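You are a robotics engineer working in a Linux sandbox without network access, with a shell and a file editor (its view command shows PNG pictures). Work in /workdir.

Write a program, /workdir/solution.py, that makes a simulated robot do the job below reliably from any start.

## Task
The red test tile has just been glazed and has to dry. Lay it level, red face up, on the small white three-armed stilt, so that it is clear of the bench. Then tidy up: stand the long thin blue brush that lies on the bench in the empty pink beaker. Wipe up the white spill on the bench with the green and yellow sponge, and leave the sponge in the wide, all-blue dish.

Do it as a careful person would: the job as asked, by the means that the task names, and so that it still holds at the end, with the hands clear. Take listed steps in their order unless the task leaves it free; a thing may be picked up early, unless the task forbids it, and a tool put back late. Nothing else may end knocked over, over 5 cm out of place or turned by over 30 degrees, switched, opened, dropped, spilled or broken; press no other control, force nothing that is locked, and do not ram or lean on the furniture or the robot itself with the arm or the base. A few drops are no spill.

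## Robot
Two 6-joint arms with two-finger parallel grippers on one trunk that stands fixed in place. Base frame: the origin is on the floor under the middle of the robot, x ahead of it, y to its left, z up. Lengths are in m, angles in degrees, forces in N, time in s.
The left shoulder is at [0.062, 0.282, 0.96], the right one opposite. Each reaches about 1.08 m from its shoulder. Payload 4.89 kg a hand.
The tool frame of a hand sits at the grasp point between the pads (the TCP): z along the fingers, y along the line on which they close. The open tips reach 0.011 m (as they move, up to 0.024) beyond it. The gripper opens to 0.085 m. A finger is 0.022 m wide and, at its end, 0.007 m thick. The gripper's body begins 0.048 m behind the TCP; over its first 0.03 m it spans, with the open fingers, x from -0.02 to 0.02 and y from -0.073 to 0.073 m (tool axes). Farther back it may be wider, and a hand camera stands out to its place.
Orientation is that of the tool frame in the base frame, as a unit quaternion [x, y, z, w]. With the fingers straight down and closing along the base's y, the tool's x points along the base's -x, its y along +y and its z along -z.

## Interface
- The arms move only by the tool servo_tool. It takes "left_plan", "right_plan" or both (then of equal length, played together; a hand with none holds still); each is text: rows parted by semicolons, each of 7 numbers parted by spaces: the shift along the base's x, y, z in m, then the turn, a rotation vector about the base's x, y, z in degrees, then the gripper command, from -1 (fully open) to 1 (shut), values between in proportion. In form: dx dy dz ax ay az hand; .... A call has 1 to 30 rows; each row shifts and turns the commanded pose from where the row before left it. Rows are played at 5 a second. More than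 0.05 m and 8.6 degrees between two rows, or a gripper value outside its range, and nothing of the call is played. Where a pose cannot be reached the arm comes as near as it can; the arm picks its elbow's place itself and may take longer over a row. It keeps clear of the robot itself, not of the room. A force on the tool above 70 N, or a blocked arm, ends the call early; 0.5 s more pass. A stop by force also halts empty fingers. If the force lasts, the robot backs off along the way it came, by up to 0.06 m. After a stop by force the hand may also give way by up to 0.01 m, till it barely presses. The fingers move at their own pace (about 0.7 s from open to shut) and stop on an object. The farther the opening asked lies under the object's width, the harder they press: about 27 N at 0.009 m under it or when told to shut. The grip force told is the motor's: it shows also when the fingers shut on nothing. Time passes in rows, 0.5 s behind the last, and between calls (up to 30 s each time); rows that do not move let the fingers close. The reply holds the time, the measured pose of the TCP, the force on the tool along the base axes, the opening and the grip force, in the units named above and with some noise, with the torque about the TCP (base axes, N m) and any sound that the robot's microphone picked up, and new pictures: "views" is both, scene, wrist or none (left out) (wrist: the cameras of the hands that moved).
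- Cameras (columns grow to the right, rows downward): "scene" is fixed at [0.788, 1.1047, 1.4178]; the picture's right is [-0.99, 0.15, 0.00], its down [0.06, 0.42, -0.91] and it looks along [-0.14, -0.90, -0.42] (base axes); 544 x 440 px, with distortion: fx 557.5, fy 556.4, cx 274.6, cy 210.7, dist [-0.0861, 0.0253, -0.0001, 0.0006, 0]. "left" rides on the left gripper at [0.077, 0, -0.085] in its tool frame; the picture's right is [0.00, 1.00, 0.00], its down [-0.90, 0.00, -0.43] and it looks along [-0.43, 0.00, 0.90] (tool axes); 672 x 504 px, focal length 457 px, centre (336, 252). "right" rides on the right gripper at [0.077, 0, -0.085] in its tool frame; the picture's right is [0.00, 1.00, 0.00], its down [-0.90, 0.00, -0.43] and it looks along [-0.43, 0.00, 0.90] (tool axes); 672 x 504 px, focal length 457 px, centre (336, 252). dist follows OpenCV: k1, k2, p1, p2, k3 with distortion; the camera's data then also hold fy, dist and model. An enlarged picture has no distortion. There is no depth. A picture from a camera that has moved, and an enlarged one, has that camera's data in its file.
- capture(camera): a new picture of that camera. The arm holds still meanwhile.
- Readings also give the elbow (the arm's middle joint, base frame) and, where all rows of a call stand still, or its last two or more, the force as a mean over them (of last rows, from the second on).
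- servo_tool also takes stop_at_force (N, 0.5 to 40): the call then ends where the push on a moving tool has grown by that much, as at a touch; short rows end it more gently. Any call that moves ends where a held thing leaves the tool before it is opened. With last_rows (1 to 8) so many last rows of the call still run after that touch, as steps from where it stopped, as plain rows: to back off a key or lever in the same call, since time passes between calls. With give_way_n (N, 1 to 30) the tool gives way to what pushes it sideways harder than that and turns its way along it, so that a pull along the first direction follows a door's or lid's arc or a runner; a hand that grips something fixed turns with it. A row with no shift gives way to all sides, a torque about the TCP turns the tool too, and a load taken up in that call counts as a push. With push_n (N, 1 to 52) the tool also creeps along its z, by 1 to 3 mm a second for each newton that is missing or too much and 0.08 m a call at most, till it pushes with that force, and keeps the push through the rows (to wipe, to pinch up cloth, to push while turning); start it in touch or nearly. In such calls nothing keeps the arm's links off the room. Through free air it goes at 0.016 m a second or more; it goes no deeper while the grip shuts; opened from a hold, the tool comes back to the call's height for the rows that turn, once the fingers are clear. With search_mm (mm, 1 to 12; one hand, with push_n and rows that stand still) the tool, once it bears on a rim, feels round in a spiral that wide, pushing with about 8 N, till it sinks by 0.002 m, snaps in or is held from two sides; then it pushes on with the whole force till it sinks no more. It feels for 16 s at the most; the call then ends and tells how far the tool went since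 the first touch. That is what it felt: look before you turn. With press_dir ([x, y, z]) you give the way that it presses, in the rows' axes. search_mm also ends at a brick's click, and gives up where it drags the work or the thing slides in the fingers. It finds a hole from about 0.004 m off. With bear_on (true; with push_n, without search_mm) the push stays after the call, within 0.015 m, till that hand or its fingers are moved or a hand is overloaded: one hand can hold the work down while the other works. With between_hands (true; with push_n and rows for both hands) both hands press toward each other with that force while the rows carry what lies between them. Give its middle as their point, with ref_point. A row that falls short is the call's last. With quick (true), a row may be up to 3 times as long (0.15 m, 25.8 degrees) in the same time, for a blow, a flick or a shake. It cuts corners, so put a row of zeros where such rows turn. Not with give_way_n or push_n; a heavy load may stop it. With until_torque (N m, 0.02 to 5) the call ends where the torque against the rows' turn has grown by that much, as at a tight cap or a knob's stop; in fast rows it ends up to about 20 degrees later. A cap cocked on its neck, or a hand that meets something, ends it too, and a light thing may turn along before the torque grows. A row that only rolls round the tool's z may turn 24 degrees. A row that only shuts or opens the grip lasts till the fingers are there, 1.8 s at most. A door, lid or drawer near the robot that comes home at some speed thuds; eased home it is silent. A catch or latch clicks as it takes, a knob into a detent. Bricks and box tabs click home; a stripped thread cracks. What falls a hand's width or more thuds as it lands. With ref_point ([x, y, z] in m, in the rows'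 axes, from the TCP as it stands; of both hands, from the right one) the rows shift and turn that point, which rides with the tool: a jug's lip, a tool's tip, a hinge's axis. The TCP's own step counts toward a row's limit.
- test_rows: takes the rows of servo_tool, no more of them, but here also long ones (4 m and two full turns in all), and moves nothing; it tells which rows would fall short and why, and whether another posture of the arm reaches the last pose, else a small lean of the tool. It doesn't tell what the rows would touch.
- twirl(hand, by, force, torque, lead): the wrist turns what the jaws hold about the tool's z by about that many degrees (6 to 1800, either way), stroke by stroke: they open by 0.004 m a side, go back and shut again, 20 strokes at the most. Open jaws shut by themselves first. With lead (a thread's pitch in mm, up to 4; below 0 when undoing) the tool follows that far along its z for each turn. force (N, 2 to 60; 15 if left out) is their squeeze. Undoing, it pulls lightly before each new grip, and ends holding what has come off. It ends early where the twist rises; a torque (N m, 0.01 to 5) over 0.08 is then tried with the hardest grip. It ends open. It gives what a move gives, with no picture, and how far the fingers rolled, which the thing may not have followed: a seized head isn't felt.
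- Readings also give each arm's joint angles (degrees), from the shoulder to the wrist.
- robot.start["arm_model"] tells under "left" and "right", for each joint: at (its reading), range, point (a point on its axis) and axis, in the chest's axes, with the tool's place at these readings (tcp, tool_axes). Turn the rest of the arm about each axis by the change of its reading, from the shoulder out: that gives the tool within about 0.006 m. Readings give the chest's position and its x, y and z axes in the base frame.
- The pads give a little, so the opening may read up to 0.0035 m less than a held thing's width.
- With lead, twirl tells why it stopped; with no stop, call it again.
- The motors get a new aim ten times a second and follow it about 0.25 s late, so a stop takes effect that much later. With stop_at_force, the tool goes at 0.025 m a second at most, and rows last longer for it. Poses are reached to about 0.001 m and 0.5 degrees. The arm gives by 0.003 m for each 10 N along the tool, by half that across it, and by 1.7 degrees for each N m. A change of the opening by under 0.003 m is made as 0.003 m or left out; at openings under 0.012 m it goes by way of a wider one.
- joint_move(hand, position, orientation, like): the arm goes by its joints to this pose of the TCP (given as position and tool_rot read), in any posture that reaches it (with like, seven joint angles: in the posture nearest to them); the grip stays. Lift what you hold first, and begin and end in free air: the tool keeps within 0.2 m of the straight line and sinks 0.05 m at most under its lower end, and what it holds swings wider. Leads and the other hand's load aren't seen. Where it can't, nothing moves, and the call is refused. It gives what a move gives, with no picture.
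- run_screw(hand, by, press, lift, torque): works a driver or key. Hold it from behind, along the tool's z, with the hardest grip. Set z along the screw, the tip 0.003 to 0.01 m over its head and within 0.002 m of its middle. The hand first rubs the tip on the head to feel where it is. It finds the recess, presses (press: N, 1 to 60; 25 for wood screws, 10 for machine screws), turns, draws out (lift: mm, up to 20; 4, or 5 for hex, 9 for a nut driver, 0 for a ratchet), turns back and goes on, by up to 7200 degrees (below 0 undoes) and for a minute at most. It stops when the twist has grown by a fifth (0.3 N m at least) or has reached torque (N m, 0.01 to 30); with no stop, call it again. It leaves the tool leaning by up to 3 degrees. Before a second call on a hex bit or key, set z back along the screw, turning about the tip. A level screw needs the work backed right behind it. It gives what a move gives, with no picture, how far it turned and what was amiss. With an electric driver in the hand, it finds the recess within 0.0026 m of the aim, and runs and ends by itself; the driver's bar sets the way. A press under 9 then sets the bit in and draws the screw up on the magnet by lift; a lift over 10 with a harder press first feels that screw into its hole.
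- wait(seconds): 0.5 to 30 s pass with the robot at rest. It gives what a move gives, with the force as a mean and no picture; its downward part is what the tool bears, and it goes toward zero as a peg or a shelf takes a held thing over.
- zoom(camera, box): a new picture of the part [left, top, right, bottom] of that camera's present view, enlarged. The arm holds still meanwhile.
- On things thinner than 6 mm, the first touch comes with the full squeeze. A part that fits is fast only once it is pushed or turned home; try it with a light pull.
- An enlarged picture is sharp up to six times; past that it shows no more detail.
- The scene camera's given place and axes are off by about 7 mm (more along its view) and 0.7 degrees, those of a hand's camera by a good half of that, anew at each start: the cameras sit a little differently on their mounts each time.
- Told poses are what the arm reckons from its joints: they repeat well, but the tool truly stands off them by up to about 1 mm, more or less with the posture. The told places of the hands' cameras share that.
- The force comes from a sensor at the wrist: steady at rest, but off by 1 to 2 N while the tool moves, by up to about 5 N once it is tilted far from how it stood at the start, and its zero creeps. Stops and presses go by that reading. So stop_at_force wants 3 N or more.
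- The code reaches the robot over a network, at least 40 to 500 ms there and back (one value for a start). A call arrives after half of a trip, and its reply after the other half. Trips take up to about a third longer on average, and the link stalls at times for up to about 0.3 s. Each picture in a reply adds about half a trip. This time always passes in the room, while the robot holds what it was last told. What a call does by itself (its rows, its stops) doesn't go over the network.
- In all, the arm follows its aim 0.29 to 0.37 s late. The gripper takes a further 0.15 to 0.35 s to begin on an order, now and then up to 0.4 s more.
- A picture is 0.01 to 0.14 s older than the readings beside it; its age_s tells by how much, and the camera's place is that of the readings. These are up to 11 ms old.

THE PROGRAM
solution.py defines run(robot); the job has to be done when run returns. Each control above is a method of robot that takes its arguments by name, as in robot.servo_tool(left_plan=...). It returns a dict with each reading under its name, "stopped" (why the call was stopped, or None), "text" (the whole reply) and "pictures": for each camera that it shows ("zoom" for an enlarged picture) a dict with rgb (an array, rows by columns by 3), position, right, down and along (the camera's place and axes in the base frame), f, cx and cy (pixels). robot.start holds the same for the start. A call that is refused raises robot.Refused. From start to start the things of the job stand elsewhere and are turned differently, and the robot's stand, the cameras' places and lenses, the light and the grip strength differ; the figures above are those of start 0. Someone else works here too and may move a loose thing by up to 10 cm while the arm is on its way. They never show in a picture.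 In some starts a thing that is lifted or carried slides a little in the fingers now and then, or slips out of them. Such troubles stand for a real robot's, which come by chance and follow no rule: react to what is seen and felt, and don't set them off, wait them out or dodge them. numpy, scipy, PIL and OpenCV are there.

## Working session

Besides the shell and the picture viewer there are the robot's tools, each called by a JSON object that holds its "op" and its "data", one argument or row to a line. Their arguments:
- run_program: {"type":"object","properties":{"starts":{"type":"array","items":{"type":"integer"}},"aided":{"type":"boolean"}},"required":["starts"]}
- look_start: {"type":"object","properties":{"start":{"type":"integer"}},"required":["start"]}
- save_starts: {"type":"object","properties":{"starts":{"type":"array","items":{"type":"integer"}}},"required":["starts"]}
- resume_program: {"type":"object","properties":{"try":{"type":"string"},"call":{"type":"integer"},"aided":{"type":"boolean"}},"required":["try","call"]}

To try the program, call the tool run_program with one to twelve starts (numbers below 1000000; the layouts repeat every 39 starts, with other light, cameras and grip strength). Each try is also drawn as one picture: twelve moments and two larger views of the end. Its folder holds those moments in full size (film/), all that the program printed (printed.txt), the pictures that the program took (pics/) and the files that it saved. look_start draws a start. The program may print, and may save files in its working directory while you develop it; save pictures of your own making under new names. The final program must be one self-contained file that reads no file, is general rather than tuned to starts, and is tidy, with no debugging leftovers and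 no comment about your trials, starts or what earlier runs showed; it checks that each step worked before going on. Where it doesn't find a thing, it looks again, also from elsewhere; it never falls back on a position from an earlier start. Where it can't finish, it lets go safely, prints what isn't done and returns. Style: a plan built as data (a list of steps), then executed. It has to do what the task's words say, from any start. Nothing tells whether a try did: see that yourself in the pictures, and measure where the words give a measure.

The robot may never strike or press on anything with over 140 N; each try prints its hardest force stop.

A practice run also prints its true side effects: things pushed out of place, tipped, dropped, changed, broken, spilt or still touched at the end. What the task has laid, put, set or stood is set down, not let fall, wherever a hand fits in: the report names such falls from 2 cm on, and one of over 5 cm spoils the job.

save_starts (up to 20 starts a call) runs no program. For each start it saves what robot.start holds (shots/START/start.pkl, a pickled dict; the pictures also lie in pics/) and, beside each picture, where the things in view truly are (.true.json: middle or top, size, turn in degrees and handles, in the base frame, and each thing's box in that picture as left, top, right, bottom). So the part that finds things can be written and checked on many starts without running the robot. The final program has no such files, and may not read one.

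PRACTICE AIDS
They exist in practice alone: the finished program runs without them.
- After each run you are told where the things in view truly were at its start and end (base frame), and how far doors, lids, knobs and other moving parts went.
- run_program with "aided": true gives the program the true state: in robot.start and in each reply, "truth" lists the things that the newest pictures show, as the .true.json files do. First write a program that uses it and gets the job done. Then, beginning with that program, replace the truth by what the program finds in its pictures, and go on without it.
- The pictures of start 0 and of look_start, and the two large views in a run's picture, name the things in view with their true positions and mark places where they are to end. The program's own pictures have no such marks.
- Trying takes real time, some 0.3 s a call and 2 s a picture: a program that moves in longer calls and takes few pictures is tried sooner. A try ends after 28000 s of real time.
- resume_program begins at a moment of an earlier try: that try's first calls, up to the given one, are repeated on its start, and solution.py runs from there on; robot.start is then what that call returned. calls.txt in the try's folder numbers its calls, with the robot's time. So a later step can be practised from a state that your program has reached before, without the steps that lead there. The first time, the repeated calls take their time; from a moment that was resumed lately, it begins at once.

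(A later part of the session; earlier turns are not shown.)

View /workdir/view/a.png

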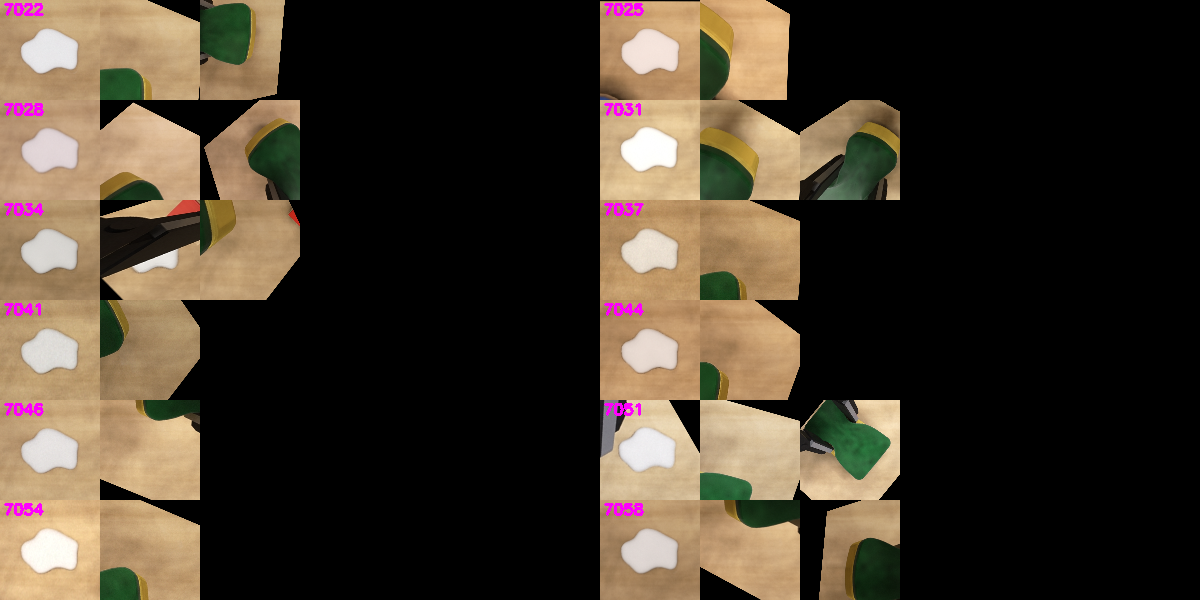

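View /workdir/view/rec.png

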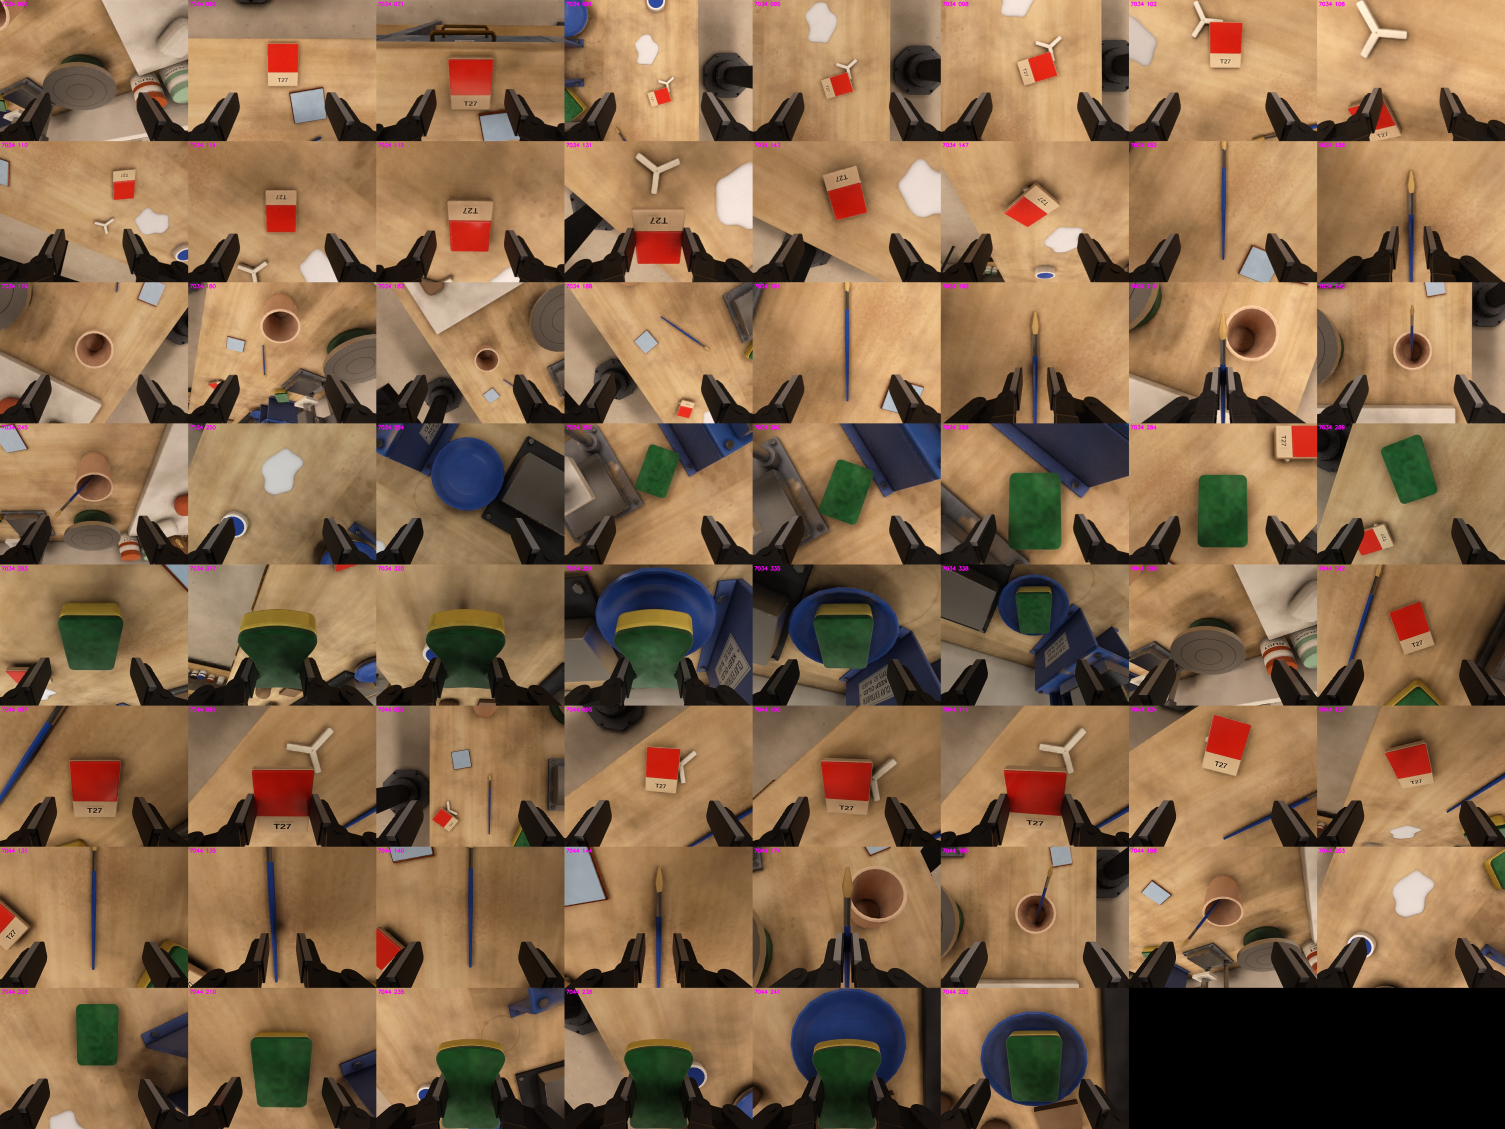

